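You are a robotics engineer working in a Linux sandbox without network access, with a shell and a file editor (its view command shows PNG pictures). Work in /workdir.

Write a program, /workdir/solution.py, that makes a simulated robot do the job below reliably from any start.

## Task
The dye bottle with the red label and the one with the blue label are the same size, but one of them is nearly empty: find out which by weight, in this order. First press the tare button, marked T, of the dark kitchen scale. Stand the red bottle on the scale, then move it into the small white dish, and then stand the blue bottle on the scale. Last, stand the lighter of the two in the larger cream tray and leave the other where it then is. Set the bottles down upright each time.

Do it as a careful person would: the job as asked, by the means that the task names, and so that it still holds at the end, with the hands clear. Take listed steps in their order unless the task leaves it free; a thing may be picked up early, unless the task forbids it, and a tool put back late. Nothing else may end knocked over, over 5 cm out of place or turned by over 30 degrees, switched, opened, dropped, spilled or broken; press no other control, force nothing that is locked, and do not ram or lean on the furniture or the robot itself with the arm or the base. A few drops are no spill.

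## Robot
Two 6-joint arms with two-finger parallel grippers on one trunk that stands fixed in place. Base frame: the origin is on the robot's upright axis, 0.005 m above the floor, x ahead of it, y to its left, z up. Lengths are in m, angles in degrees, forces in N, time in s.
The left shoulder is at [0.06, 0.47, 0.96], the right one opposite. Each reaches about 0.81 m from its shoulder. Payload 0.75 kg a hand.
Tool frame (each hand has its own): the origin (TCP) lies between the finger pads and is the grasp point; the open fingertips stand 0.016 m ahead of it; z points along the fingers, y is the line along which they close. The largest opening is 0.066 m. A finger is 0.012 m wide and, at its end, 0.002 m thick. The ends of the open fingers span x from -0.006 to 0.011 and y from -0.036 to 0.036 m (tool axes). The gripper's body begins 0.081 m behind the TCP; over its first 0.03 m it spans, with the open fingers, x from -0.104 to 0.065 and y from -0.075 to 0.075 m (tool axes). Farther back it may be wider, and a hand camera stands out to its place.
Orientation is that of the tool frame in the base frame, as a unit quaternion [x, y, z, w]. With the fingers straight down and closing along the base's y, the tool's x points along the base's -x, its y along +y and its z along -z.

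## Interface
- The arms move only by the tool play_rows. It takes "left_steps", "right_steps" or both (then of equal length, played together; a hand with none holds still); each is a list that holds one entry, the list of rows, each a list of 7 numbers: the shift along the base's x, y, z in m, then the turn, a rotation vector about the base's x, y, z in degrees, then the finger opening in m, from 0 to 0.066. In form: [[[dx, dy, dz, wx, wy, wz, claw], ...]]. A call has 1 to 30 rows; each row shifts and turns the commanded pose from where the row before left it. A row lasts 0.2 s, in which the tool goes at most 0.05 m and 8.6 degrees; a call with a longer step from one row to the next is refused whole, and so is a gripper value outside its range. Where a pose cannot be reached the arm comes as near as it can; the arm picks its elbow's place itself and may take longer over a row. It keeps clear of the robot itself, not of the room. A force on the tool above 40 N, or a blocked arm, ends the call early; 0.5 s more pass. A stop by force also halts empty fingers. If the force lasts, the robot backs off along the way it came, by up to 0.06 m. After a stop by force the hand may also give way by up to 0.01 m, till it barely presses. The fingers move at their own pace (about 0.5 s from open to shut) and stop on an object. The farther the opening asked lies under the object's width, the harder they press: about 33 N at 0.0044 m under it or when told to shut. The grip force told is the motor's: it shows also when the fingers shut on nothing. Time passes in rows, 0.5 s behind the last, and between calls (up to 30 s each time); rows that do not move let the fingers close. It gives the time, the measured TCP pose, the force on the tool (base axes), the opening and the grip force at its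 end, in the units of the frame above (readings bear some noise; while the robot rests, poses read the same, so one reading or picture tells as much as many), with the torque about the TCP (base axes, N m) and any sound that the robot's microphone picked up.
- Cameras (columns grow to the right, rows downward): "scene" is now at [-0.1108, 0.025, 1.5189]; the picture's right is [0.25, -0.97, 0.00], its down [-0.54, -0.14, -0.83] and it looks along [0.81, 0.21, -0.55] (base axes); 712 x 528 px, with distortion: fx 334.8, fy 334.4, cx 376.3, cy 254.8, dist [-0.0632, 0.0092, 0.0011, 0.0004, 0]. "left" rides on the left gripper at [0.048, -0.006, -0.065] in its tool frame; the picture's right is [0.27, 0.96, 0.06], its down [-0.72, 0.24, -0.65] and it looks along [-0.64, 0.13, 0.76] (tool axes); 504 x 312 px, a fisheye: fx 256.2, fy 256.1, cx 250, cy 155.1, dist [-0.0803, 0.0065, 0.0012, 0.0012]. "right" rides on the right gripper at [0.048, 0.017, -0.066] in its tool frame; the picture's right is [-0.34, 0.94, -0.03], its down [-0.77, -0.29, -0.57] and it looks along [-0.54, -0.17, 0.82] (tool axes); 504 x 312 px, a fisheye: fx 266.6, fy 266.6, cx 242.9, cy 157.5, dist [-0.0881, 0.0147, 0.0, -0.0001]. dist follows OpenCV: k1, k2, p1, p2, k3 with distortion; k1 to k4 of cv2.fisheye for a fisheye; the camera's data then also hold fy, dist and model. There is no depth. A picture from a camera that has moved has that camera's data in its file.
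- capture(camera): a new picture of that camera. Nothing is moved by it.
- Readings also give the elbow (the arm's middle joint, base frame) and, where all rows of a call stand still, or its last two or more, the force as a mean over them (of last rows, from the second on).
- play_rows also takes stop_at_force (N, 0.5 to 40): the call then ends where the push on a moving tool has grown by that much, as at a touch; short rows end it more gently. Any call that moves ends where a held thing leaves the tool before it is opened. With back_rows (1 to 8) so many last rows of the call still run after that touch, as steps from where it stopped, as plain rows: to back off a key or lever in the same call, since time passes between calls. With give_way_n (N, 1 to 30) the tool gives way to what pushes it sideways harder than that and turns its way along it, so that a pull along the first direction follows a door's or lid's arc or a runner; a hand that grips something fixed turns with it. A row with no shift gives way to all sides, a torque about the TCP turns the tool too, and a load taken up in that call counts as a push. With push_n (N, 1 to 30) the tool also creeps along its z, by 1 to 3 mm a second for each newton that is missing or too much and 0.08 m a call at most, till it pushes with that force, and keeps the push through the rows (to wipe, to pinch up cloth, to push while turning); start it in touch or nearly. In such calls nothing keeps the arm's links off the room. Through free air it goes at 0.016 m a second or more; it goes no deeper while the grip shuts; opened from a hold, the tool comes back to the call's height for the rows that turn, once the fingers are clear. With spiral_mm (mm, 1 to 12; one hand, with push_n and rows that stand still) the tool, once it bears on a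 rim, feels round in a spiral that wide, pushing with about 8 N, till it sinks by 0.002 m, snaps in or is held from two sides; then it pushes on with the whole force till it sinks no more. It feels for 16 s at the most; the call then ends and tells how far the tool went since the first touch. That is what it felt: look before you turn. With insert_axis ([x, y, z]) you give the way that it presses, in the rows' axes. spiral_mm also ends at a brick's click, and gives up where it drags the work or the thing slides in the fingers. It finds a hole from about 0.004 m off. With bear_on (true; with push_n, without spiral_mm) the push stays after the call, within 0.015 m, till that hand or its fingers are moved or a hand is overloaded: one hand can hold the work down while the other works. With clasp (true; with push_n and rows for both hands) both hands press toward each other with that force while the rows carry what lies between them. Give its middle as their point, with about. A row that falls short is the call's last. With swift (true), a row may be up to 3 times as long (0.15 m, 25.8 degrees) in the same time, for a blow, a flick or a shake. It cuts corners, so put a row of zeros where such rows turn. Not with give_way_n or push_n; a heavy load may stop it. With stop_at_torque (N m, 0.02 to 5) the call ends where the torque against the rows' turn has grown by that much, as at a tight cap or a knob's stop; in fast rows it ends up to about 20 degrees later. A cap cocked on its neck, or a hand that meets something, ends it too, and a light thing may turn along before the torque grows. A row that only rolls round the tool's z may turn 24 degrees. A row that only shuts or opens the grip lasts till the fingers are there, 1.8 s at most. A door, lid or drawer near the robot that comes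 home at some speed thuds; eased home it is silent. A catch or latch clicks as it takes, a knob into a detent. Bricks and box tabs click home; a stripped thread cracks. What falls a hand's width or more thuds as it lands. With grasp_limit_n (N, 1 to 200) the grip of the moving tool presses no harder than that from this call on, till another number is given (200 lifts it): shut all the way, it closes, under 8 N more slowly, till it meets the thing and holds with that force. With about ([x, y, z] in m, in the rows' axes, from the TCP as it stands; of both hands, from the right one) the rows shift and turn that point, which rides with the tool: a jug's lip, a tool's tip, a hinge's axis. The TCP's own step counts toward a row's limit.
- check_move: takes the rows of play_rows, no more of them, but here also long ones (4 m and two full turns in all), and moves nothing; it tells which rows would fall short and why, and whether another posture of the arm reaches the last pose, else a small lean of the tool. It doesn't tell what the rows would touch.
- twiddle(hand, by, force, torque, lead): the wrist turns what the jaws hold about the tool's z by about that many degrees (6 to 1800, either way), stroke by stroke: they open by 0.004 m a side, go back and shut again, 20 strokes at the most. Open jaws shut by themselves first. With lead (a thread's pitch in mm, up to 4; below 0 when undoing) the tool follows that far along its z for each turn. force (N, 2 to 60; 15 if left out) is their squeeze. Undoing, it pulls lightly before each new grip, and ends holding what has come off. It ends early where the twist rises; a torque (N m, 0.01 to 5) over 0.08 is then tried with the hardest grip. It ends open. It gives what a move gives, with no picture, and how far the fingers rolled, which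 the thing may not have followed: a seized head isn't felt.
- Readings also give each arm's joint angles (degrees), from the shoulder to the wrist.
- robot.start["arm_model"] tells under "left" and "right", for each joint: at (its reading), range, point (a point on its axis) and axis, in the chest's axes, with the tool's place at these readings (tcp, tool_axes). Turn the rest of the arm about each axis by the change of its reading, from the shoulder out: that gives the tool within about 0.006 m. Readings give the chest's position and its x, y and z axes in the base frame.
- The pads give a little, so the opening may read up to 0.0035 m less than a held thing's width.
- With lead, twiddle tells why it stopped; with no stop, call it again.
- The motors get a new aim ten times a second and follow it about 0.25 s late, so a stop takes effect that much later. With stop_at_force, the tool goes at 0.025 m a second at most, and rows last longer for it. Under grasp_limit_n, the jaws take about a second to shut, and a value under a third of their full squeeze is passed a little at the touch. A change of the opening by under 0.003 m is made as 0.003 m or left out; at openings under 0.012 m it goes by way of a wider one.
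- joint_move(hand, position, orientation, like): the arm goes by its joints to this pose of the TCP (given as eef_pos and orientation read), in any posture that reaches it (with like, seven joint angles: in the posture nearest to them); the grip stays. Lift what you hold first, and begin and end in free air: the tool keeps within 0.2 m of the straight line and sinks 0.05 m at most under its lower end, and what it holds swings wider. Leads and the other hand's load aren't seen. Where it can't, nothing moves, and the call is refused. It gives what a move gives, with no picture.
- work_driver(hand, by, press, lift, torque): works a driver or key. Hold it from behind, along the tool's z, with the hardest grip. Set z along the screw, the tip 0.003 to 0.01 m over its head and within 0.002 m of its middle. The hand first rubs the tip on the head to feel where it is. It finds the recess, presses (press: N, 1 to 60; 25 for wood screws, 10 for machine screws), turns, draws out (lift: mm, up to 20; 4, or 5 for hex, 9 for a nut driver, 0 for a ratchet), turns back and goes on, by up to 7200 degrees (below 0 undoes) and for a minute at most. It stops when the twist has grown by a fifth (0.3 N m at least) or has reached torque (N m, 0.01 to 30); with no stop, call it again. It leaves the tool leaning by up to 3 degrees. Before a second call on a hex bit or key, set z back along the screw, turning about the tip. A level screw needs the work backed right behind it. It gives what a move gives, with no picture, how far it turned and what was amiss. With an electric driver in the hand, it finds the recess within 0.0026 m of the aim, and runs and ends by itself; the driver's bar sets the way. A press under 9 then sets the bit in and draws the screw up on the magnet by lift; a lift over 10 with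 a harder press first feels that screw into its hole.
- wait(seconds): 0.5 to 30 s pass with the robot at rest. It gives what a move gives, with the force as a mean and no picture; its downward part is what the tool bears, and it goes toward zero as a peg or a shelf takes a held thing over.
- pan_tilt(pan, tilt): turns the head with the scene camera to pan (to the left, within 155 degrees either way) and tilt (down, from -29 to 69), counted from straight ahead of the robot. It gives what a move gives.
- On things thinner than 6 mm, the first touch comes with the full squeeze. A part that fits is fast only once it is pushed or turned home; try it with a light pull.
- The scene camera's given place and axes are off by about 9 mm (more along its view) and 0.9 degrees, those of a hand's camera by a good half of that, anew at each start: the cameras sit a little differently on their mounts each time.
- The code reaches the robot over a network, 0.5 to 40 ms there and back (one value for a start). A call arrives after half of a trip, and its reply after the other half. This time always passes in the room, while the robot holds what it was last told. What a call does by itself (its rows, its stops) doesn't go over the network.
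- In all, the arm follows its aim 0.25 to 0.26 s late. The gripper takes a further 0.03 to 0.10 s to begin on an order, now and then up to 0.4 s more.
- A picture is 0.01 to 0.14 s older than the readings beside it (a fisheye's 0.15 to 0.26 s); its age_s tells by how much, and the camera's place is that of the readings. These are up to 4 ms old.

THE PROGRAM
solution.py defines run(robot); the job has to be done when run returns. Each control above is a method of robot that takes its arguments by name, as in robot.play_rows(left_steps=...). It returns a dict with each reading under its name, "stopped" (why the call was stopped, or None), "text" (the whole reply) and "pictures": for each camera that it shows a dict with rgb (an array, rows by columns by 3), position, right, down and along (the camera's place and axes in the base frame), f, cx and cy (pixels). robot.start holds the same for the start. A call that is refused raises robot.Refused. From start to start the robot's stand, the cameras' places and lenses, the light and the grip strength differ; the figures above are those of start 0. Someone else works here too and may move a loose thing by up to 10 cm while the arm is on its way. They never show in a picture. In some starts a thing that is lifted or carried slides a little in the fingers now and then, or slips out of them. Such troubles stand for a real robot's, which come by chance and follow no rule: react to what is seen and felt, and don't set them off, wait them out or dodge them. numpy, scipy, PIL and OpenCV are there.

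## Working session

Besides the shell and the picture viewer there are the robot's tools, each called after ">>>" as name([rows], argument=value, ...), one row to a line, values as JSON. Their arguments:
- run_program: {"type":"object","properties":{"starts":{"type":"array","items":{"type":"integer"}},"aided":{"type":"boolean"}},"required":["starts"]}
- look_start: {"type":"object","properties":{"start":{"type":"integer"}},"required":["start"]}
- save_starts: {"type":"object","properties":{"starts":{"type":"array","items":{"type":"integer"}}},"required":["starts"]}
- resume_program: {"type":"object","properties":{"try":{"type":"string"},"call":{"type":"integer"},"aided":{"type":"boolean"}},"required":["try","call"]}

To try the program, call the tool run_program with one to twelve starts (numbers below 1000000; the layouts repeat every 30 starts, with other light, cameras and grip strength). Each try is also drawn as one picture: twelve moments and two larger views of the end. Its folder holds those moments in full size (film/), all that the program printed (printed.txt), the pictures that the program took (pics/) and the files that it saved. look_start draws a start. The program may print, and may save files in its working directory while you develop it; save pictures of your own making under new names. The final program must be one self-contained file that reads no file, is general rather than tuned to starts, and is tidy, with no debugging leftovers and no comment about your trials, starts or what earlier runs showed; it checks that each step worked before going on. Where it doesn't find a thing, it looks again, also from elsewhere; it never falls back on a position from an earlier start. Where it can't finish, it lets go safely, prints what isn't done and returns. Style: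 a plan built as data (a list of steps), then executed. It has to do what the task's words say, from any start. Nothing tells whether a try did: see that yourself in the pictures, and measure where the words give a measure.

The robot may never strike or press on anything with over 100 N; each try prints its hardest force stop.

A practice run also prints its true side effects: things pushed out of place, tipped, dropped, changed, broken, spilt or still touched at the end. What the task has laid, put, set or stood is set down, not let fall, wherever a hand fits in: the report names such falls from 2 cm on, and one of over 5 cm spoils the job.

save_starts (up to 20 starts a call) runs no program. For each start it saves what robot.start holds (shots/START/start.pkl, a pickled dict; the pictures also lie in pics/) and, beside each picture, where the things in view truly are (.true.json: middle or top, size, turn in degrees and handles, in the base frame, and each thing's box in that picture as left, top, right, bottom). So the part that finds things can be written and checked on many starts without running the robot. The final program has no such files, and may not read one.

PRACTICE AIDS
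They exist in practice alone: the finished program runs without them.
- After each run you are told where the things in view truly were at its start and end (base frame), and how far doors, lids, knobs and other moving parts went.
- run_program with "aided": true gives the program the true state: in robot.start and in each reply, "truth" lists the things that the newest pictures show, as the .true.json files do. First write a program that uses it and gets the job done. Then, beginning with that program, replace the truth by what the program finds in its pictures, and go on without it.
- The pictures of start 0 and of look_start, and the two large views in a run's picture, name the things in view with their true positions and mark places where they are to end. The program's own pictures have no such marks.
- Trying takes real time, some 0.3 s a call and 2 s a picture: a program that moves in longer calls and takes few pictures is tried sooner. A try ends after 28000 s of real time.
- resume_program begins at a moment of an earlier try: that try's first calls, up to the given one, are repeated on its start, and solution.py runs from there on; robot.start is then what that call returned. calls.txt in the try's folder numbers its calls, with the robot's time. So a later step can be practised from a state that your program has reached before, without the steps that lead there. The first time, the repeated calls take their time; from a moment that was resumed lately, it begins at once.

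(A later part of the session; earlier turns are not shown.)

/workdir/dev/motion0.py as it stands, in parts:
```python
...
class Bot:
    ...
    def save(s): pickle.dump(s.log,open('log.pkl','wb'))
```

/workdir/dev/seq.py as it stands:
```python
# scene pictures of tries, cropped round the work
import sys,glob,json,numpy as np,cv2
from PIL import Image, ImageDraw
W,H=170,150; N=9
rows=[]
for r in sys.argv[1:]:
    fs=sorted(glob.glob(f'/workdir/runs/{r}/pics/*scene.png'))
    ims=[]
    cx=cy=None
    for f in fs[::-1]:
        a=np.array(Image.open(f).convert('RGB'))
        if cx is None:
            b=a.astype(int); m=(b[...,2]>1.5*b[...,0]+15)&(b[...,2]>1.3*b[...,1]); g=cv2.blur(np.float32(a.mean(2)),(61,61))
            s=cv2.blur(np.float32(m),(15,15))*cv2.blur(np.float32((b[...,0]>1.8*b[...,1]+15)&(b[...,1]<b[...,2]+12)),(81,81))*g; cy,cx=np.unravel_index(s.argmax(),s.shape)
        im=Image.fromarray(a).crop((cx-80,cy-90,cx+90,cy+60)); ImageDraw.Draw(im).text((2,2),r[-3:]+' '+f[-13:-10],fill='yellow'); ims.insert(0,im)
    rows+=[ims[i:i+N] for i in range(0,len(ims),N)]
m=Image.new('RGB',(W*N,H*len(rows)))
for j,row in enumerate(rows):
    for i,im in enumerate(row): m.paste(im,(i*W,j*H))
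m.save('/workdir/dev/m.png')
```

View /workdir/dev/m.png

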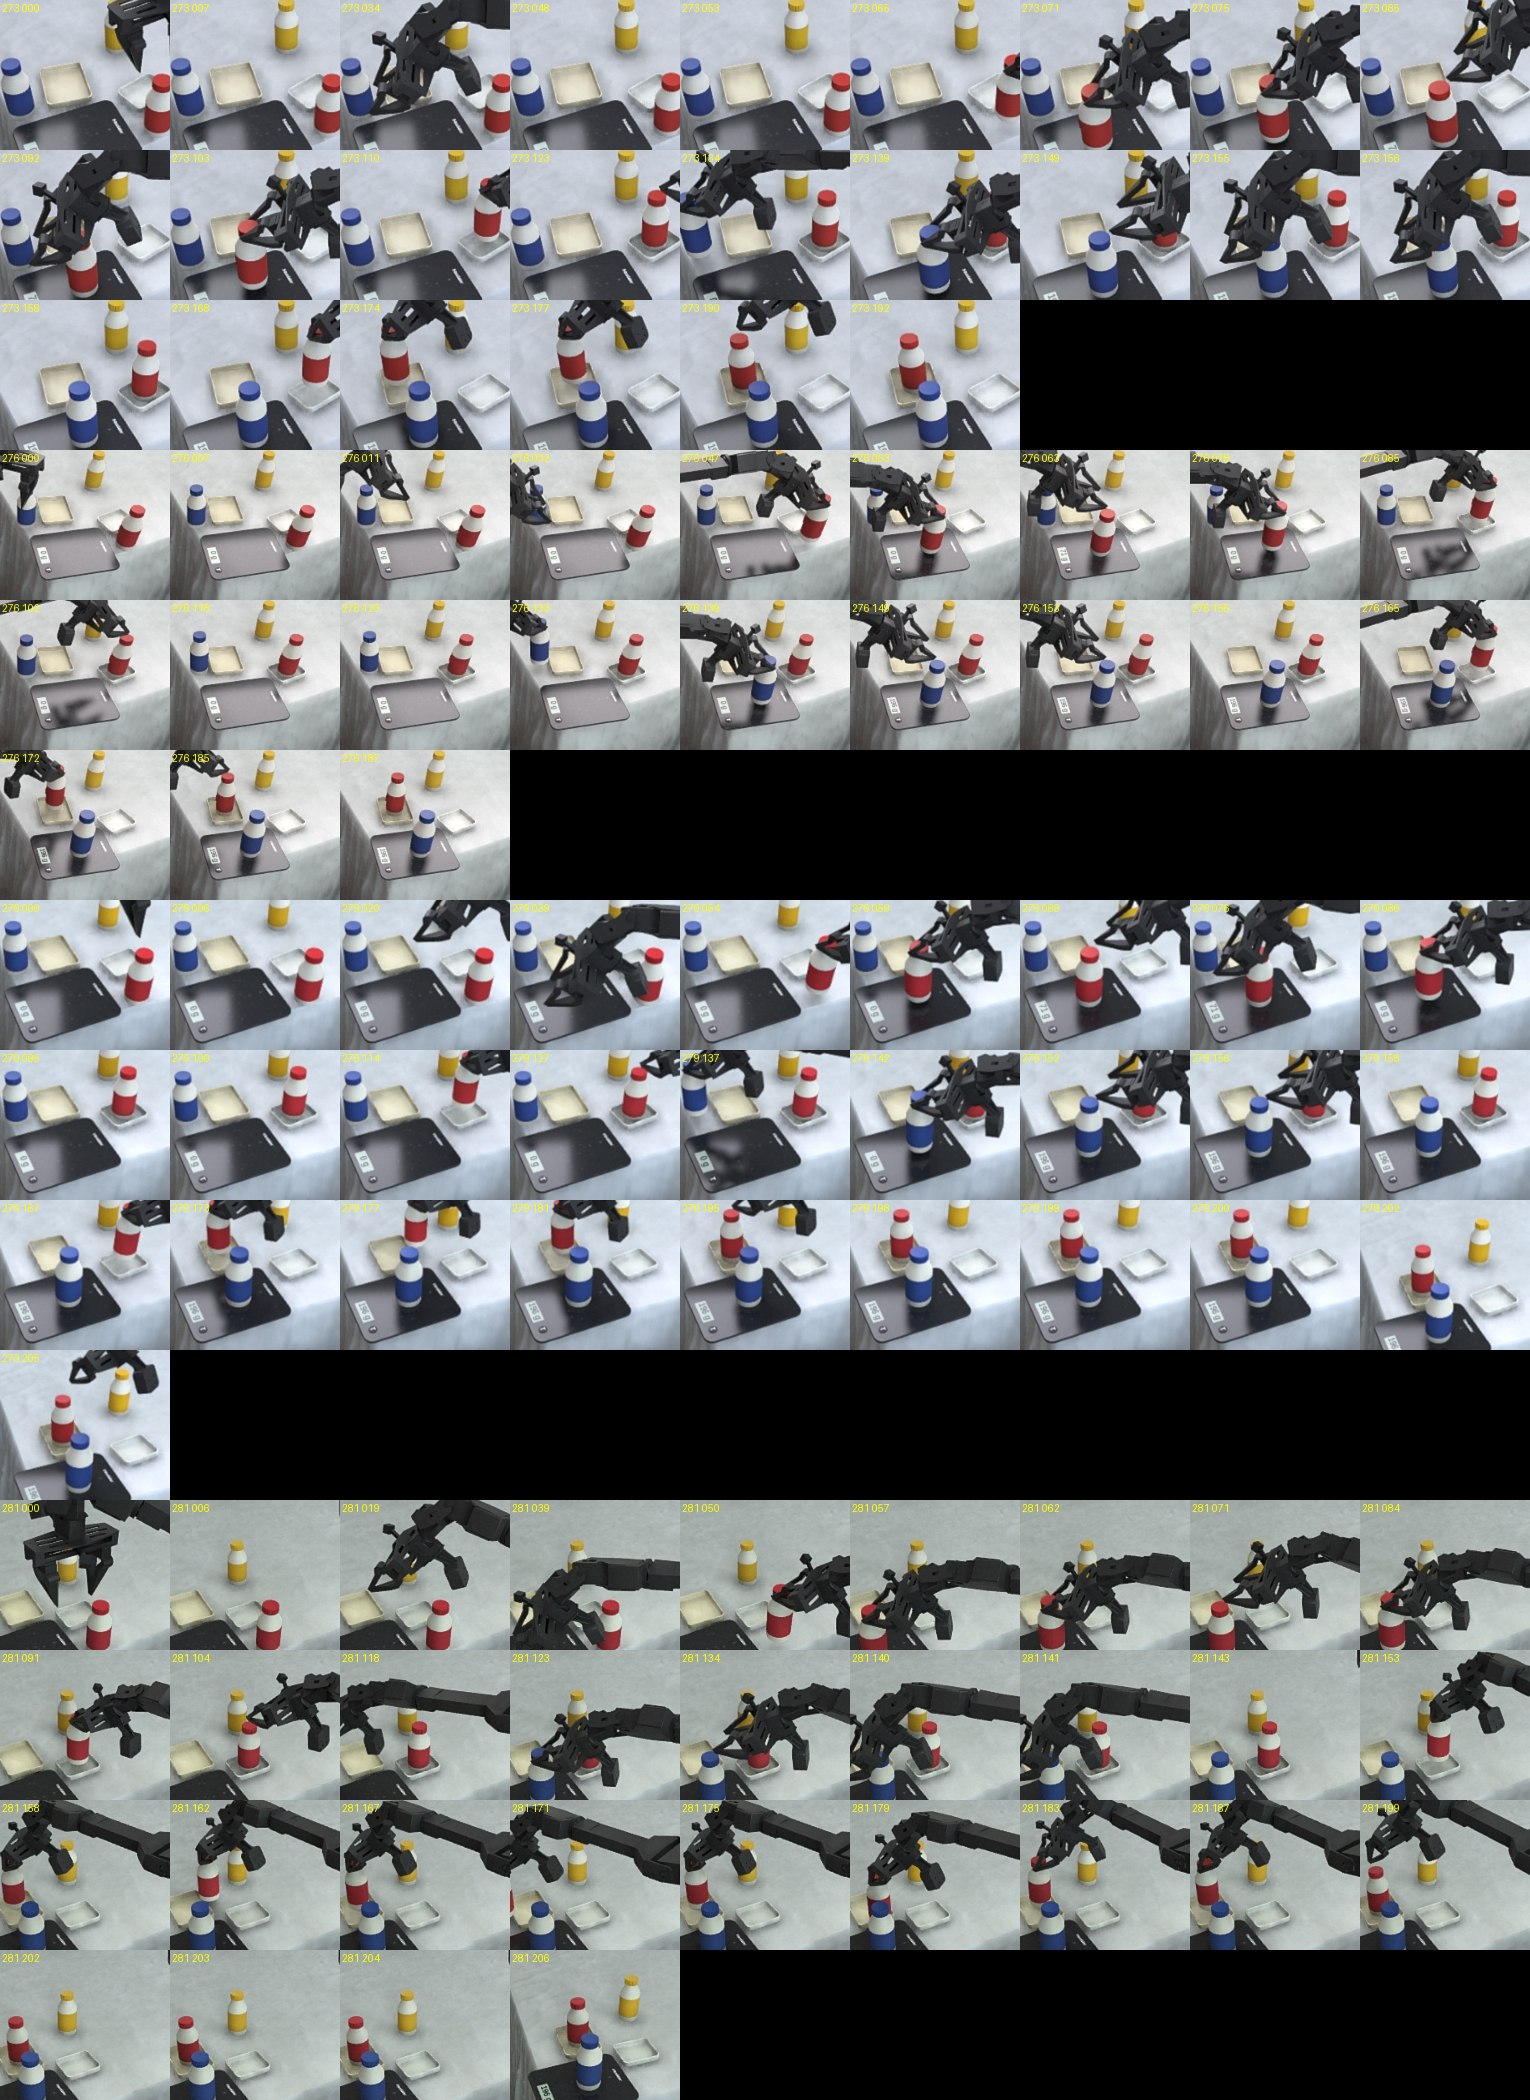

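>>> run_program(starts=[289,290,292,294,295,297,298,299,283,288,291,293], aided=false)

```text
start 289: the program ran to its end; ended at 171 s after 143 calls; force stops 0; side effects: none; picture: runs/031_start289/film.png
truly, at the start (base frame, m): kitchen scale tare button middle [0.326, 0.104, 0.925], slid to -0.0 (shut 0.0, open 0.002); dye bottle middle [0.516, -0.058, 0.968], turned 140.0 degrees; kitchen scale pan top [0.439, 0.073, 0.924], turned -133.0 degrees; gem dish top [0.612, 0.017, 0.909], turned 134.0 degrees; dye bottle middle [0.487, 0.241, 0.968], turned 118.0 degrees; finished work tray top [0.58, 0.178, 0.909], turned 143.0 degrees; dye bottle cap middle [0.487, 0.241, 1.026], turned 118.0 degrees; kitchen scale middle [0.426, 0.085, 0.915], turned -133.0 degrees; finished work tray middle [0.58, 0.178, 0.915], turned 143.0 degrees; dye bottle cap middle [0.516, -0.058, 1.026], turned 140.0 degrees; gem dish middle [0.612, 0.017, 0.915], turned 134.0 degrees
truly, at the end (base frame, m): kitchen scale tare button middle [0.326, 0.104, 0.925], slid to -0.0 (shut 0.0, open 0.002); dye bottle middle [0.582, 0.178, 0.972], turned 160.0 degrees; kitchen scale pan top [0.439, 0.073, 0.924], turned -133.0 degrees; gem dish top [0.612, 0.017, 0.909], turned 134.0 degrees; dye bottle middle [0.438, 0.071, 0.986], turned 100.0 degrees; finished work tray top [0.58, 0.178, 0.909], turned 143.0 degrees
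truly, parts that move: kitchen scale tare button slides from 0 (shut) to 2 (open) mm: -0 at the start, -0 to 2 on the way, -0 at the end
The red bottle weighs 71 g.
The blue bottle weighs 196 g.
Done.

start 290: the program ran to its end; ended at 188 s after 147 calls; force stops 0; side effects: none; picture: runs/031_start290/film.png
truly, at the start (base frame, m): kitchen scale tare button middle [0.324, -0.128, 0.919], slid to -0.0 (shut 0.0, open 0.002); dye bottle middle [0.349, -0.388, 0.962], turned 78.0 degrees; kitchen scale pan top [0.376, -0.233, 0.918], turned 179.0 degrees; gem dish top [0.458, -0.413, 0.903], turned 109.0 degrees; dye bottle middle [0.535, -0.15, 0.962], turned 82.0 degrees; finished work tray top [0.557, -0.262, 0.903], turned 81.0 degrees; dye bottle cap middle [0.349, -0.388, 1.02], turned 78.0 degrees; gem dish middle [0.458, -0.413, 0.909], turned 109.0 degrees; kitchen scale middle [0.377, -0.215, 0.909], turned 179.0 degrees; dye bottle cap middle [0.535, -0.15, 1.02], turned 82.0 degrees; dye bottle cap middle [0.635, -0.442, 1.02], turned 92.0 degrees
truly, at the end (base frame, m): kitchen scale tare button middle [0.324, -0.128, 0.919], slid to -0.0 (shut 0.0, open 0.002); dye bottle middle [0.56, -0.263, 0.966], turned 84.0 degrees; kitchen scale pan top [0.376, -0.233, 0.918], turned 179.0 degrees; gem dish top [0.458, -0.413, 0.903], turned 109.0 degrees; dye bottle middle [0.377, -0.233, 0.98], turned 85.0 degrees; finished work tray top [0.557, -0.262, 0.903], turned 81.0 degrees; gem dish middle [0.458, -0.413, 0.909], turned 109.0 degrees; dye bottle cap middle [0.635, -0.442, 1.02], turned 92.0 degrees; dye bottle cap middle [0.377, -0.233, 1.038], turned 85.0 degrees
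truly, parts that move: kitchen scale tare button slides from 0 (shut) to 2 (open) mm: -0 at the start, -0 to 2 on the way, -0 at the end
The red bottle weighs 71 g.
The blue bottle weighs 196 g.
Done.

start 292: the program ran to its end; ended at 170 s after 145 calls; force stops 0; side effects: none; picture: runs/031_start292/film.png
truly, at the start (base frame, m): kitchen scale tare button middle [0.328, 0.155, 0.931], slid to -0.0 (shut 0.0, open 0.002); dye bottle middle [0.534, -0.028, 0.975], turned 152.0 degrees; kitchen scale pan top [0.438, 0.115, 0.93], turned -138.0 degrees; gem dish top [0.612, 0.037, 0.915], turned 140.0 degrees; dye bottle middle [0.494, 0.275, 0.975], turned 136.0 degrees; finished work tray top [0.586, 0.22, 0.915], turned 119.0 degrees; dye bottle cap middle [0.494, 0.275, 1.033], turned 136.0 degrees; kitchen scale middle [0.426, 0.128, 0.921], turned -138.0 degrees; dye bottle cap middle [0.534, -0.028, 1.033], turned 152.0 degrees; finished work tray middle [0.586, 0.22, 0.921], turned 119.0 degrees; gem dish middle [0.612, 0.037, 0.921], turned 140.0 degrees
truly, at the end (base frame, m): kitchen scale tare button middle [0.328, 0.155, 0.931], slid to -0.0 (shut 0.0, open 0.002); dye bottle middle [0.585, 0.219, 0.979], turned 174.0 degrees; kitchen scale pan top [0.438, 0.115, 0.93], turned -138.0 degrees; gem dish top [0.612, 0.037, 0.915], turned 140.0 degrees; dye bottle middle [0.433, 0.113, 0.993], turned 117.0 degrees; finished work tray top [0.586, 0.22, 0.915], turned 119.0 degrees
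truly, parts that move: kitchen scale tare button slides from 0 (shut) to 2 (open) mm: -0 at the start, -0 to 2 on the way, -0 at the end
The red bottle weighs 71 g.
The blue bottle weighs 196 g.
Done.

start 294: the program ran to its end; ended at 166 s after 143 calls; force stops 0; side effects: none; picture: runs/031_start294/film.png
truly, at the start (base frame, m): kitchen scale tare button middle [0.322, 0.15, 0.938], slid to -0.0 (shut 0.0, open 0.002); dye bottle middle [0.517, -0.022, 0.981], turned 128.0 degrees; kitchen scale pan top [0.432, 0.108, 0.937], turned -139.0 degrees; gem dish top [0.613, 0.056, 0.922], turned 147.0 degrees; dye bottle middle [0.487, 0.28, 0.981], turned 153.0 degrees; finished work tray top [0.568, 0.205, 0.922], turned 132.0 degrees; dye bottle cap middle [0.487, 0.28, 1.039], turned 153.0 degrees; dye bottle cap middle [0.517, -0.022, 1.039], turned 128.0 degrees; kitchen scale middle [0.42, 0.122, 0.928], turned -139.0 degrees; finished work tray middle [0.568, 0.205, 0.928], turned 132.0 degrees; gem dish middle [0.613, 0.056, 0.928], turned 147.0 degrees
truly, at the end (base frame, m): kitchen scale tare button middle [0.322, 0.15, 0.938], slid to -0.0 (shut 0.0, open 0.002); dye bottle middle [0.57, 0.205, 0.985], turned 148.0 degrees; kitchen scale pan top [0.432, 0.108, 0.937], turned -139.0 degrees; gem dish top [0.613, 0.056, 0.922], turned 147.0 degrees; dye bottle middle [0.433, 0.109, 0.999], turned 132.0 degrees; finished work tray top [0.568, 0.205, 0.922], turned 132.0 degrees
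truly, parts that move: kitchen scale tare button slides from 0 (shut) to 2 (open) mm: -0 at the start, -0 to 2 on the way, -0 at the end
The red bottle weighs 71 g.
The blue bottle weighs 196 g.
Done.

start 295: the program ran to its end; ended at 176 s after 145 calls; force stops 0; side effects: none; picture: runs/031_start295/film.png
truly, at the start (base frame, m): kitchen scale tare button middle [0.343, 0.144, 0.93], slid to -0.0 (shut 0.0, open 0.002); dye bottle middle [0.549, -0.039, 0.974], turned 123.0 degrees; kitchen scale pan top [0.453, 0.102, 0.929], turned -138.0 degrees; gem dish top [0.634, 0.015, 0.914], turned 128.0 degrees; dye bottle middle [0.512, 0.265, 0.974], turned 142.0 degrees; finished work tray top [0.592, 0.198, 0.914], turned 133.0 degrees; dye bottle cap middle [0.512, 0.265, 1.032], turned 142.0 degrees; kitchen scale middle [0.441, 0.116, 0.92], turned -138.0 degrees; dye bottle cap middle [0.549, -0.039, 1.032], turned 123.0 degrees; finished work tray middle [0.592, 0.198, 0.92], turned 133.0 degrees; gem dish middle [0.634, 0.015, 0.92], turned 128.0 degrees
truly, at the end (base frame, m): kitchen scale tare button middle [0.343, 0.144, 0.93], slid to -0.0 (shut 0.0, open 0.002); dye bottle middle [0.592, 0.196, 0.978], turned 144.0 degrees; kitchen scale pan top [0.453, 0.102, 0.929], turned -138.0 degrees; gem dish top [0.634, 0.015, 0.914], turned 128.0 degrees; dye bottle middle [0.452, 0.1, 0.992], turned 123.0 degrees; finished work tray top [0.592, 0.198, 0.914], turned 133.0 degrees
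truly, parts that move: kitchen scale tare button slides from 0 (shut) to 2 (open) mm: -0 at the start, -0 to 2 on the way, -0 at the end
The red bottle weighs 71 g.
The blue bottle weighs 196 g.
Done.

start 297: the program ran to its end; ended at 246 s after 171 calls; force stops 0; side effects: none; picture: runs/031_start297/film.png
truly, at the start (base frame, m): kitchen scale tare button middle [0.315, 0.13, 0.938], slid to -0.0 (shut 0.0, open 0.002); dye bottle middle [0.522, -0.027, 0.981], turned 153.0 degrees; kitchen scale pan top [0.429, 0.103, 0.937], turned -131.0 degrees; gem dish top [0.598, 0.034, 0.922], turned 143.0 degrees; dye bottle middle [0.477, 0.267, 0.981], turned 146.0 degrees; finished work tray top [0.569, 0.216, 0.922], turned 130.0 degrees; dye bottle cap middle [0.477, 0.267, 1.039], turned 146.0 degrees; dye bottle cap middle [0.522, -0.027, 1.039], turned 153.0 degrees; kitchen scale middle [0.416, 0.115, 0.928], turned -131.0 degrees; finished work tray middle [0.569, 0.216, 0.928], turned 130.0 degrees; gem dish middle [0.598, 0.034, 0.928], turned 143.0 degrees
truly, at the end (base frame, m): kitchen scale tare button middle [0.315, 0.13, 0.938], slid to -0.0 (shut 0.0, open 0.002); dye bottle middle [0.569, 0.217, 0.985], turned 158.0 degrees; kitchen scale pan top [0.429, 0.103, 0.937], turned -131.0 degrees; gem dish top [0.598, 0.034, 0.922], turned 143.0 degrees; dye bottle middle [0.428, 0.104, 0.999], turned 127.0 degrees; finished work tray top [0.569, 0.216, 0.922], turned 130.0 degrees
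truly, parts that move: kitchen scale tare button slides from 0 (shut) to 2 (open) mm: -0 at the start, -0 to 2 on the way, -0 at the end
The red bottle weighs 71 g.
Trouble with 'move the red bottle into the dish': the bottle slipped out of the fingers.
The blue bottle weighs 196 g.
Done.

start 298: the program ran to its end; ended at 209 s after 162 calls; force stops 0; side effects: none; picture: runs/031_start298/film.png
truly, at the start (base frame, m): kitchen scale tare button middle [0.312, 0.136, 0.934], slid to -0.0 (shut 0.0, open 0.002); dye bottle middle [0.524, -0.041, 0.977], turned 138.0 degrees; kitchen scale pan top [0.423, 0.095, 0.933], turned -138.0 degrees; gem dish top [0.606, 0.026, 0.918], turned 156.0 degrees; dye bottle middle [0.461, 0.247, 0.977], turned 146.0 degrees; finished work tray top [0.565, 0.2, 0.918], turned 145.0 degrees; dye bottle cap middle [0.461, 0.247, 1.035], turned 146.0 degrees; kitchen scale middle [0.411, 0.108, 0.924], turned -138.0 degrees; finished work tray middle [0.565, 0.2, 0.924], turned 145.0 degrees; dye bottle cap middle [0.524, -0.041, 1.035], turned 138.0 degrees; gem dish middle [0.606, 0.026, 0.924], turned 156.0 degrees
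truly, at the end (base frame, m): kitchen scale tare button middle [0.312, 0.136, 0.934], slid to -0.0 (shut 0.0, open 0.002); dye bottle middle [0.567, 0.201, 0.981], turned 159.0 degrees; kitchen scale pan top [0.423, 0.095, 0.933], turned -138.0 degrees; gem dish top [0.606, 0.026, 0.918], turned 156.0 degrees; dye bottle middle [0.422, 0.095, 0.995], turned 127.0 degrees; finished work tray top [0.565, 0.2, 0.918], turned 145.0 degrees
truly, parts that move: kitchen scale tare button slides from 0 (shut) to 2 (open) mm: -0 at the start, -0 to 2 on the way, -0 at the end
The red bottle weighs 71 g.
Trouble with 'stand the blue bottle on the scale and read its weight': the bottle slipped out of the fingers.
The blue bottle weighs 196 g.
Done.

start 299: the program ran to its end; ended at 166 s after 150 calls; force stops 0; side effects: none; picture: runs/031_start299/film.png
truly, at the start (base frame, m): kitchen scale tare button middle [0.324, 0.147, 0.933], slid to -0.0 (shut 0.0, open 0.002); dye bottle middle [0.521, -0.019, 0.976], turned 125.0 degrees; kitchen scale pan top [0.437, 0.112, 0.931], turned -135.0 degrees; gem dish top [0.605, 0.031, 0.916], turned 153.0 degrees; dye bottle middle [0.491, 0.281, 0.976], turned 130.0 degrees; finished work tray top [0.593, 0.212, 0.916], turned 131.0 degrees; dye bottle cap middle [0.491, 0.281, 1.034], turned 130.0 degrees; kitchen scale middle [0.424, 0.124, 0.922], turned -135.0 degrees; dye bottle cap middle [0.521, -0.019, 1.034], turned 125.0 degrees; finished work tray middle [0.593, 0.212, 0.922], turned 131.0 degrees; gem dish middle [0.605, 0.031, 0.922], turned 153.0 degrees
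truly, at the end (base frame, m): kitchen scale tare button middle [0.324, 0.147, 0.933], slid to -0.0 (shut 0.0, open 0.002); dye bottle middle [0.593, 0.212, 0.98], turned 145.0 degrees; kitchen scale pan top [0.437, 0.112, 0.931], turned -135.0 degrees; gem dish top [0.605, 0.031, 0.916], turned 153.0 degrees; dye bottle middle [0.436, 0.112, 0.994], turned 110.0 degrees; finished work tray top [0.593, 0.212, 0.916], turned 131.0 degrees
truly, parts that move: kitchen scale tare button slides from 0 (shut) to 2 (open) mm: -0 at the start, -0 to 2 on the way, -0 at the end
The red bottle weighs 71 g.
The blue bottle weighs 196 g.
Done.

start 283: the program ran to its end; ended at 292 s after 162 calls; force stops 0; side effects: none; picture: runs/031_start283/film.png
truly, at the start (base frame, m): kitchen scale tare button middle [0.389, -0.015, 0.936], slid to -0.0 (shut 0.0, open 0.002); dye bottle middle [0.566, -0.196, 0.979], turned 121.0 degrees; kitchen scale pan top [0.497, -0.061, 0.935], turned -141.0 degrees; gem dish top [0.644, -0.151, 0.92], turned 140.0 degrees; dye bottle middle [0.574, 0.097, 0.979], turned 142.0 degrees; finished work tray top [0.65, 0.024, 0.92], turned 133.0 degrees; dye bottle cap middle [0.574, 0.097, 1.037], turned 142.0 degrees; kitchen scale middle [0.486, -0.047, 0.926], turned -141.0 degrees; dye bottle cap middle [0.566, -0.196, 1.037], turned 121.0 degrees; gem dish middle [0.644, -0.151, 0.926], turned 140.0 degrees; finished work tray middle [0.65, 0.024, 0.926], turned 133.0 degrees
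truly, at the end (base frame, m): kitchen scale tare button middle [0.389, -0.015, 0.936], slid to -0.0 (shut 0.0, open 0.002); dye bottle middle [0.642, 0.018, 0.983], turned 131.0 degrees; kitchen scale pan top [0.497, -0.061, 0.935], turned -141.0 degrees; gem dish top [0.644, -0.151, 0.92], turned 140.0 degrees; dye bottle middle [0.473, -0.079, 0.997], turned 125.0 degrees; finished work tray top [0.65, 0.024, 0.92], turned 133.0 degrees
truly, parts that move: kitchen scale tare button slides from 0 (shut) to 2 (open) mm: -0 at the start, -0 to 2 on the way, -0 at the end
The red bottle weighs 71 g.
The blue bottle weighs 196 g.
Done.

start 288: the program ran to its end; ended at 259 s after 188 calls; force stops 0; side effects: none; picture: runs/031_start288/film.png
truly, at the start (base frame, m): kitchen scale tare button middle [0.286, -0.186, 0.929], slid to -0.0 (shut 0.0, open 0.002); dye bottle middle [0.383, -0.4, 0.949], turned 96.0 degrees; kitchen scale pan top [0.34, -0.29, 0.928], turned 180.0 degrees; gem dish top [0.372, -0.467, 0.913], turned 70.0 degrees; dye bottle middle [0.493, -0.223, 0.973], turned 66.0 degrees; finished work tray top [0.514, -0.349, 0.913], turned 96.0 degrees; dye bottle cap middle [0.439, -0.41, 0.941], turned 96.0 degrees; kitchen scale middle [0.34, -0.272, 0.919], turned 180.0 degrees; gem dish middle [0.372, -0.467, 0.919], turned 70.0 degrees; dye bottle cap middle [0.493, -0.223, 1.031], turned 66.0 degrees; finished work tray middle [0.514, -0.349, 0.919], turned 96.0 degrees; dye bottle cap middle [0.562, -0.526, 1.031], turned 84.0 degrees; dye bottle middle [0.562, -0.526, 0.973], turned 84.0 degrees
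truly, at the end (base frame, m): kitchen scale tare button middle [0.286, -0.186, 0.929], slid to -0.0 (shut 0.0, open 0.002); dye bottle middle [0.517, -0.348, 0.977], turned 70.0 degrees; kitchen scale pan top [0.34, -0.29, 0.928], turned 180.0 degrees; gem dish top [0.372, -0.468, 0.913], turned 70.0 degrees; dye bottle middle [0.341, -0.289, 0.991], turned 69.0 degrees; finished work tray top [0.514, -0.349, 0.913], turned 96.0 degrees; dye bottle cap middle [0.562, -0.526, 1.031], turned 84.0 degrees; gem dish middle [0.372, -0.468, 0.919], turned 70.0 degrees; dye bottle cap middle [0.341, -0.289, 1.049], turned 69.0 degrees; dye bottle middle [0.562, -0.526, 0.973], turned 84.0 degrees; dye bottle cap middle [0.517, -0.348, 1.035], turned 70.0 degrees
truly, parts that move: kitchen scale tare button slides from 0 (shut) to 2 (open) mm: -0 at the start, -0 to 2 on the way, -0 at the end
The red bottle weighs 71 g.
The blue bottle weighs 196 g.
Done.

start 291: the program ran to its end; ended at 303 s after 180 calls; force stops 0; side effects: none; picture: runs/031_start291/film.png
truly, at the start (base frame, m): kitchen scale tare button middle [0.437, -0.011, 0.939], slid to -0.0 (shut 0.0, open 0.002); dye bottle middle [0.643, -0.175, 0.982], turned 127.0 degrees; kitchen scale pan top [0.547, -0.054, 0.938], turned -139.0 degrees; gem dish top [0.722, -0.12, 0.923], turned 125.0 degrees; dye bottle middle [0.601, 0.125, 0.982], turned 136.0 degrees; finished work tray top [0.688, 0.069, 0.923], turned 137.0 degrees; dye bottle cap middle [0.601, 0.125, 1.04], turned 136.0 degrees; kitchen scale middle [0.535, -0.04, 0.929], turned -139.0 degrees; dye bottle cap middle [0.643, -0.175, 1.04], turned 127.0 degrees
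truly, at the end (base frame, m): kitchen scale tare button middle [0.437, -0.011, 0.939], slid to -0.0 (shut 0.0, open 0.002); dye bottle middle [0.688, 0.067, 0.986], turned 160.0 degrees; kitchen scale pan top [0.547, -0.054, 0.938], turned -139.0 degrees; gem dish top [0.722, -0.12, 0.923], turned 125.0 degrees; dye bottle middle [0.593, -0.056, 1.0], turned 125.0 degrees; finished work tray top [0.688, 0.069, 0.923], turned 137.0 degrees
truly, parts that move: kitchen scale tare button slides from 0 (shut) to 2 (open) mm: -0 at the start, -0 to 2 on the way, -0 at the end
The red bottle weighs 71 g.
The blue bottle weighs 196 g.
Done.

start 293: the program ran to its end; ended at 185 s after 147 calls; force stops 0; side effects: none; picture: runs/031_start293/film.png
truly, at the start (base frame, m): kitchen scale tare button middle [0.363, 0.104, 0.922], slid to -0.0 (shut 0.0, open 0.002); dye bottle middle [0.549, -0.078, 0.966], turned 121.0 degrees; kitchen scale pan top [0.474, 0.065, 0.921], turned -137.0 degrees; gem dish top [0.641, -0.01, 0.906], turned 139.0 degrees; dye bottle middle [0.54, 0.234, 0.966], turned 136.0 degrees; finished work tray top [0.631, 0.153, 0.906], turned 124.0 degrees; dye bottle cap middle [0.54, 0.234, 1.024], turned 136.0 degrees; dye bottle cap middle [0.549, -0.078, 1.024], turned 121.0 degrees; kitchen scale middle [0.462, 0.078, 0.912], turned -137.0 degrees; finished work tray middle [0.631, 0.153, 0.912], turned 124.0 degrees; gem dish middle [0.641, -0.01, 0.912], turned 139.0 degrees
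truly, at the end (base frame, m): kitchen scale tare button middle [0.363, 0.104, 0.922], slid to -0.0 (shut 0.0, open 0.002); dye bottle middle [0.629, 0.149, 0.97], turned 139.0 degrees; kitchen scale pan top [0.474, 0.065, 0.921], turned -137.0 degrees; gem dish top [0.641, -0.01, 0.906], turned 139.0 degrees; dye bottle middle [0.472, 0.065, 0.984], turned 117.0 degrees; finished work tray top [0.631, 0.153, 0.906], turned 124.0 degrees
truly, parts that move: kitchen scale tare button slides from 0 (shut) to 2 (open) mm: -0 at the start, -0 to 2 on the way, -0 at the end
The red bottle weighs 71 g.
The blue bottle weighs 196 g.
Done.
```

```bash
cd /workdir && cmp solution.py dev/final_v2.py && cmp solution.py runs/031_start293/solution.py && python3 - <<'E'
import glob,numpy as np,cv2
from PIL import Image, ImageDraw
rs=sorted(glob.glob('runs/030_*')+glob.glob('runs/031_*'))
W,H=190,170
m=Image.new('RGB',(W*9,H*8))
for i,r in enumerate(rs):
    fs=sorted(glob.glob(r+'/film/*.png'))
    for k,f in enumerate((fs[7],fs[8],fs[-1])):
        a=np.array(Image.open(f).convert('RGB')); b=a.astype(int)
        y=(b[...,0]>1.9*b[...,2]+25)&(b[...,1]>1.6*b[...,2]+15)&(b[...,1]>.65*b[...,0])
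        grey=(np.ptp(b,axis=2)<28)&(b.mean(2)>120)
        s=cv2.blur(np.float32(y|((b[...,0]>1.9*b[...,1]+15)&(b[...,1]<b[...,2]+12))),(61,61))*cv2.blur(np.float32(grey),(121,121))**4
        cy,cx=np.unravel_index(cv2.blur(s,(31,31)).argmax(),s.shape)
        im=Image.fromarray(a).crop((cx-115,cy-60,cx+75,cy+110)); ImageDraw.Draw(im).text((2,2),r[-3:]+' '+f.split('_')[-1][:-4],fill='blue')
        m.paste(im,((i%3*3+k)*W,i//3*H))
m.save('dev/m.png')
E
```

```text
(no output)
```

View /workdir/dev/m.png

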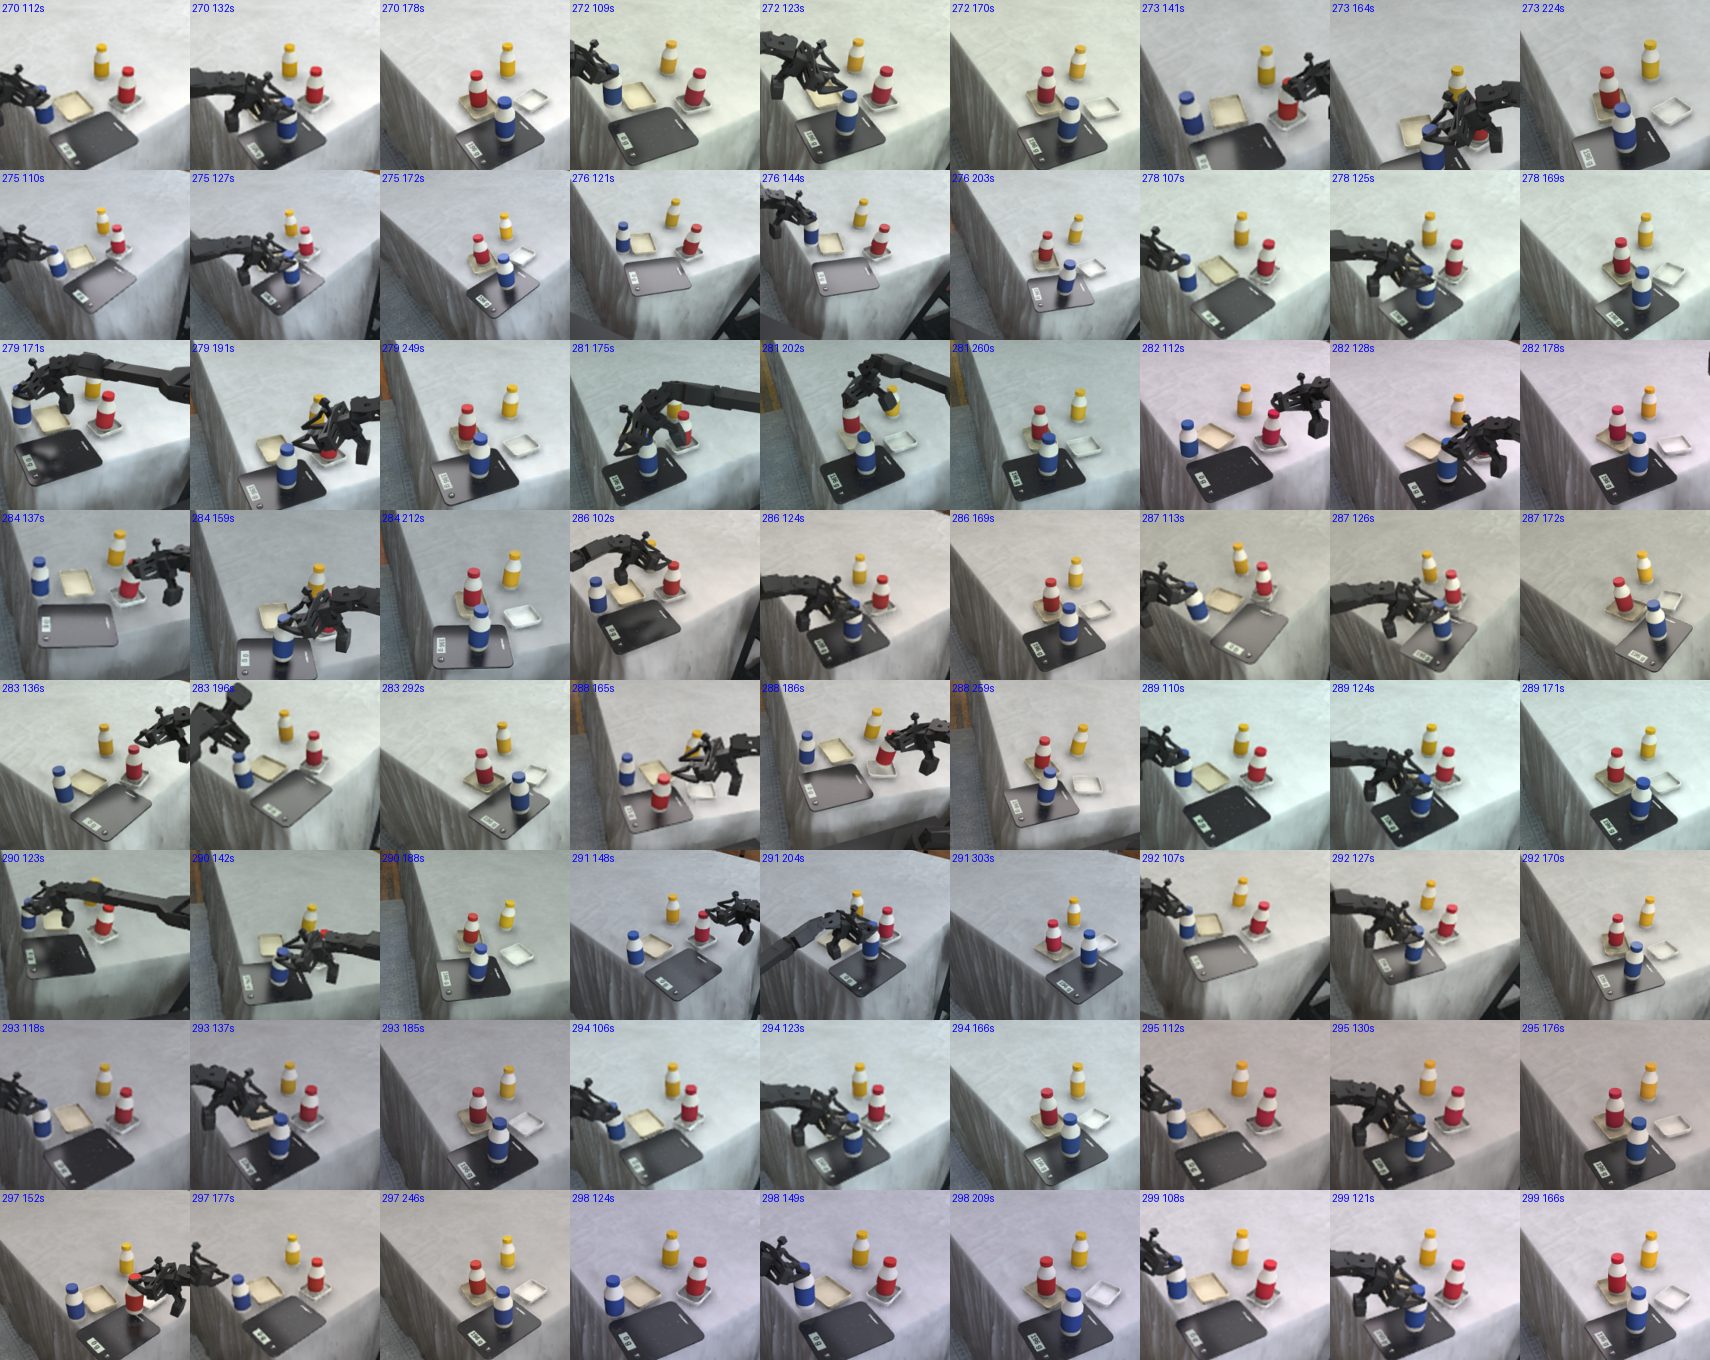

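```bash
cd /workdir && python3 dev/seq.py 031_start297 031_start298 031_start288
```

```text
(no output)
```

View /workdir/dev/m.png

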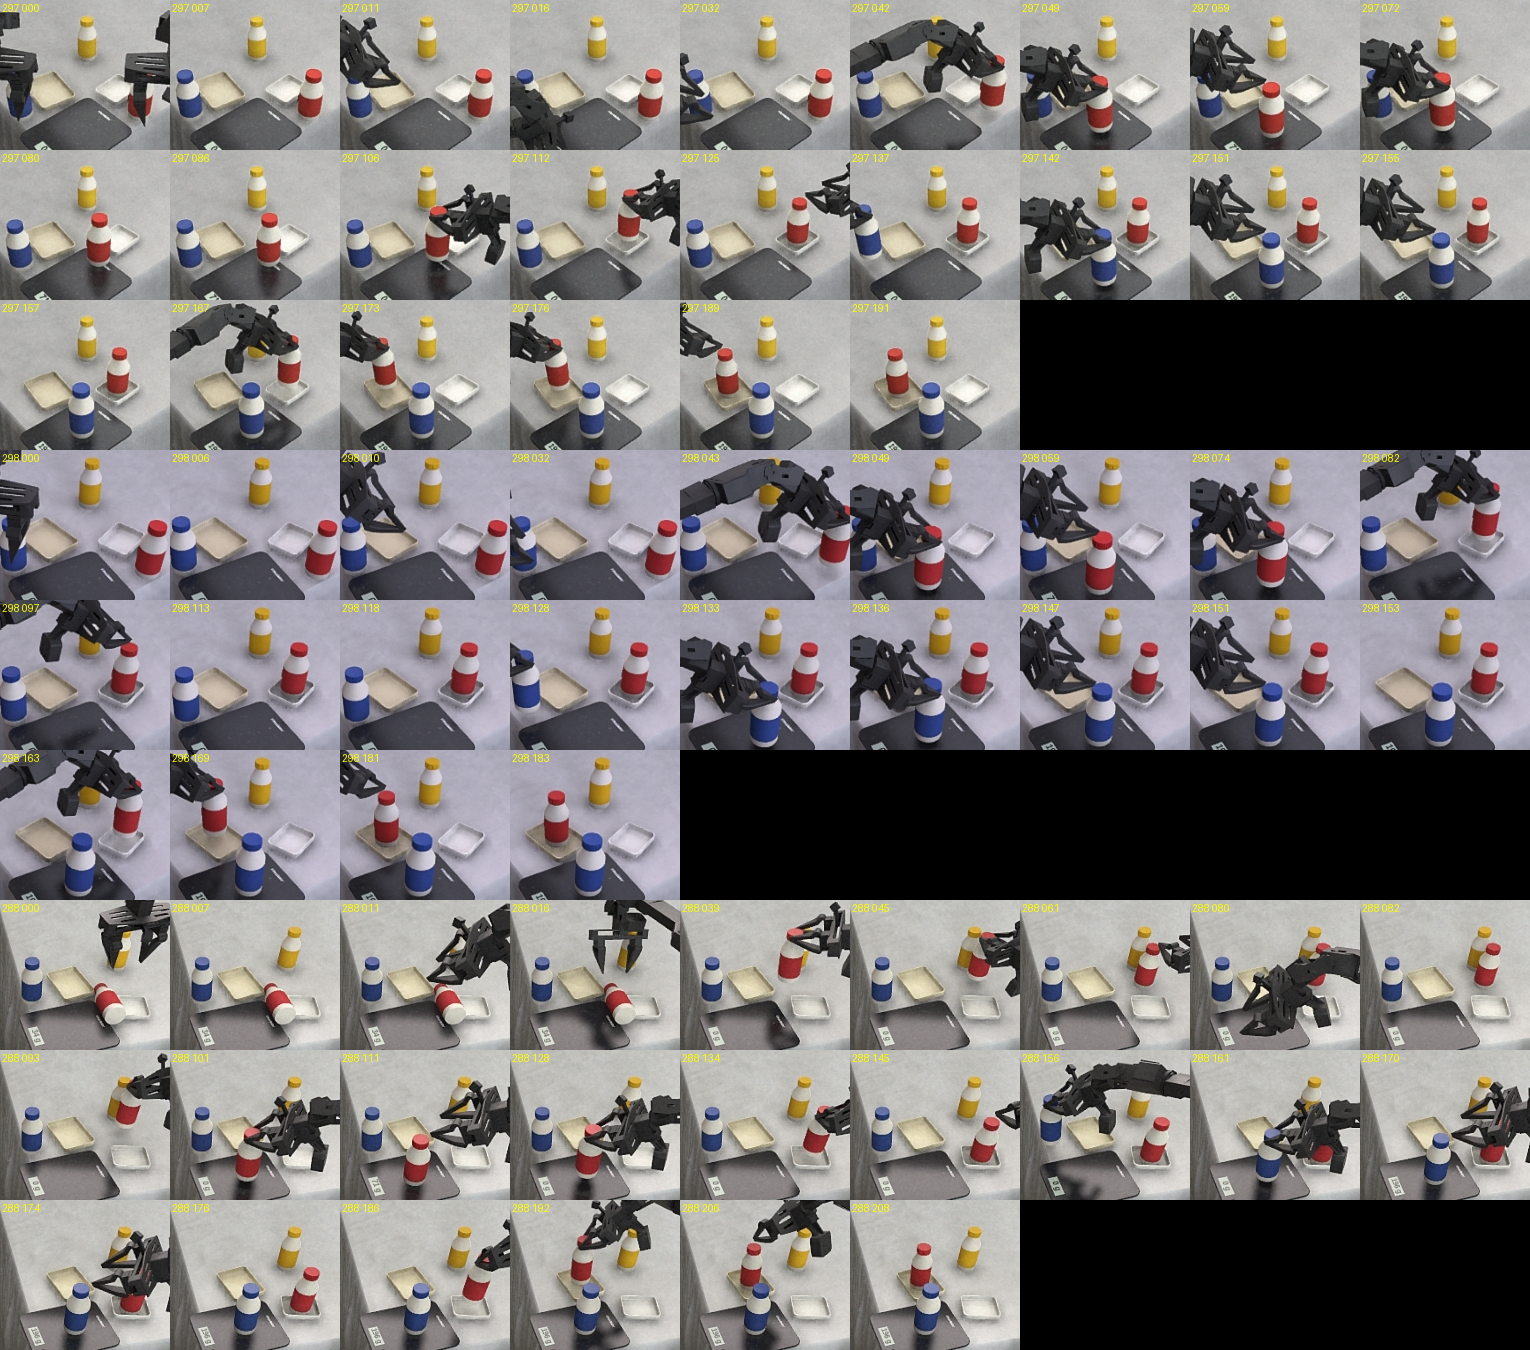

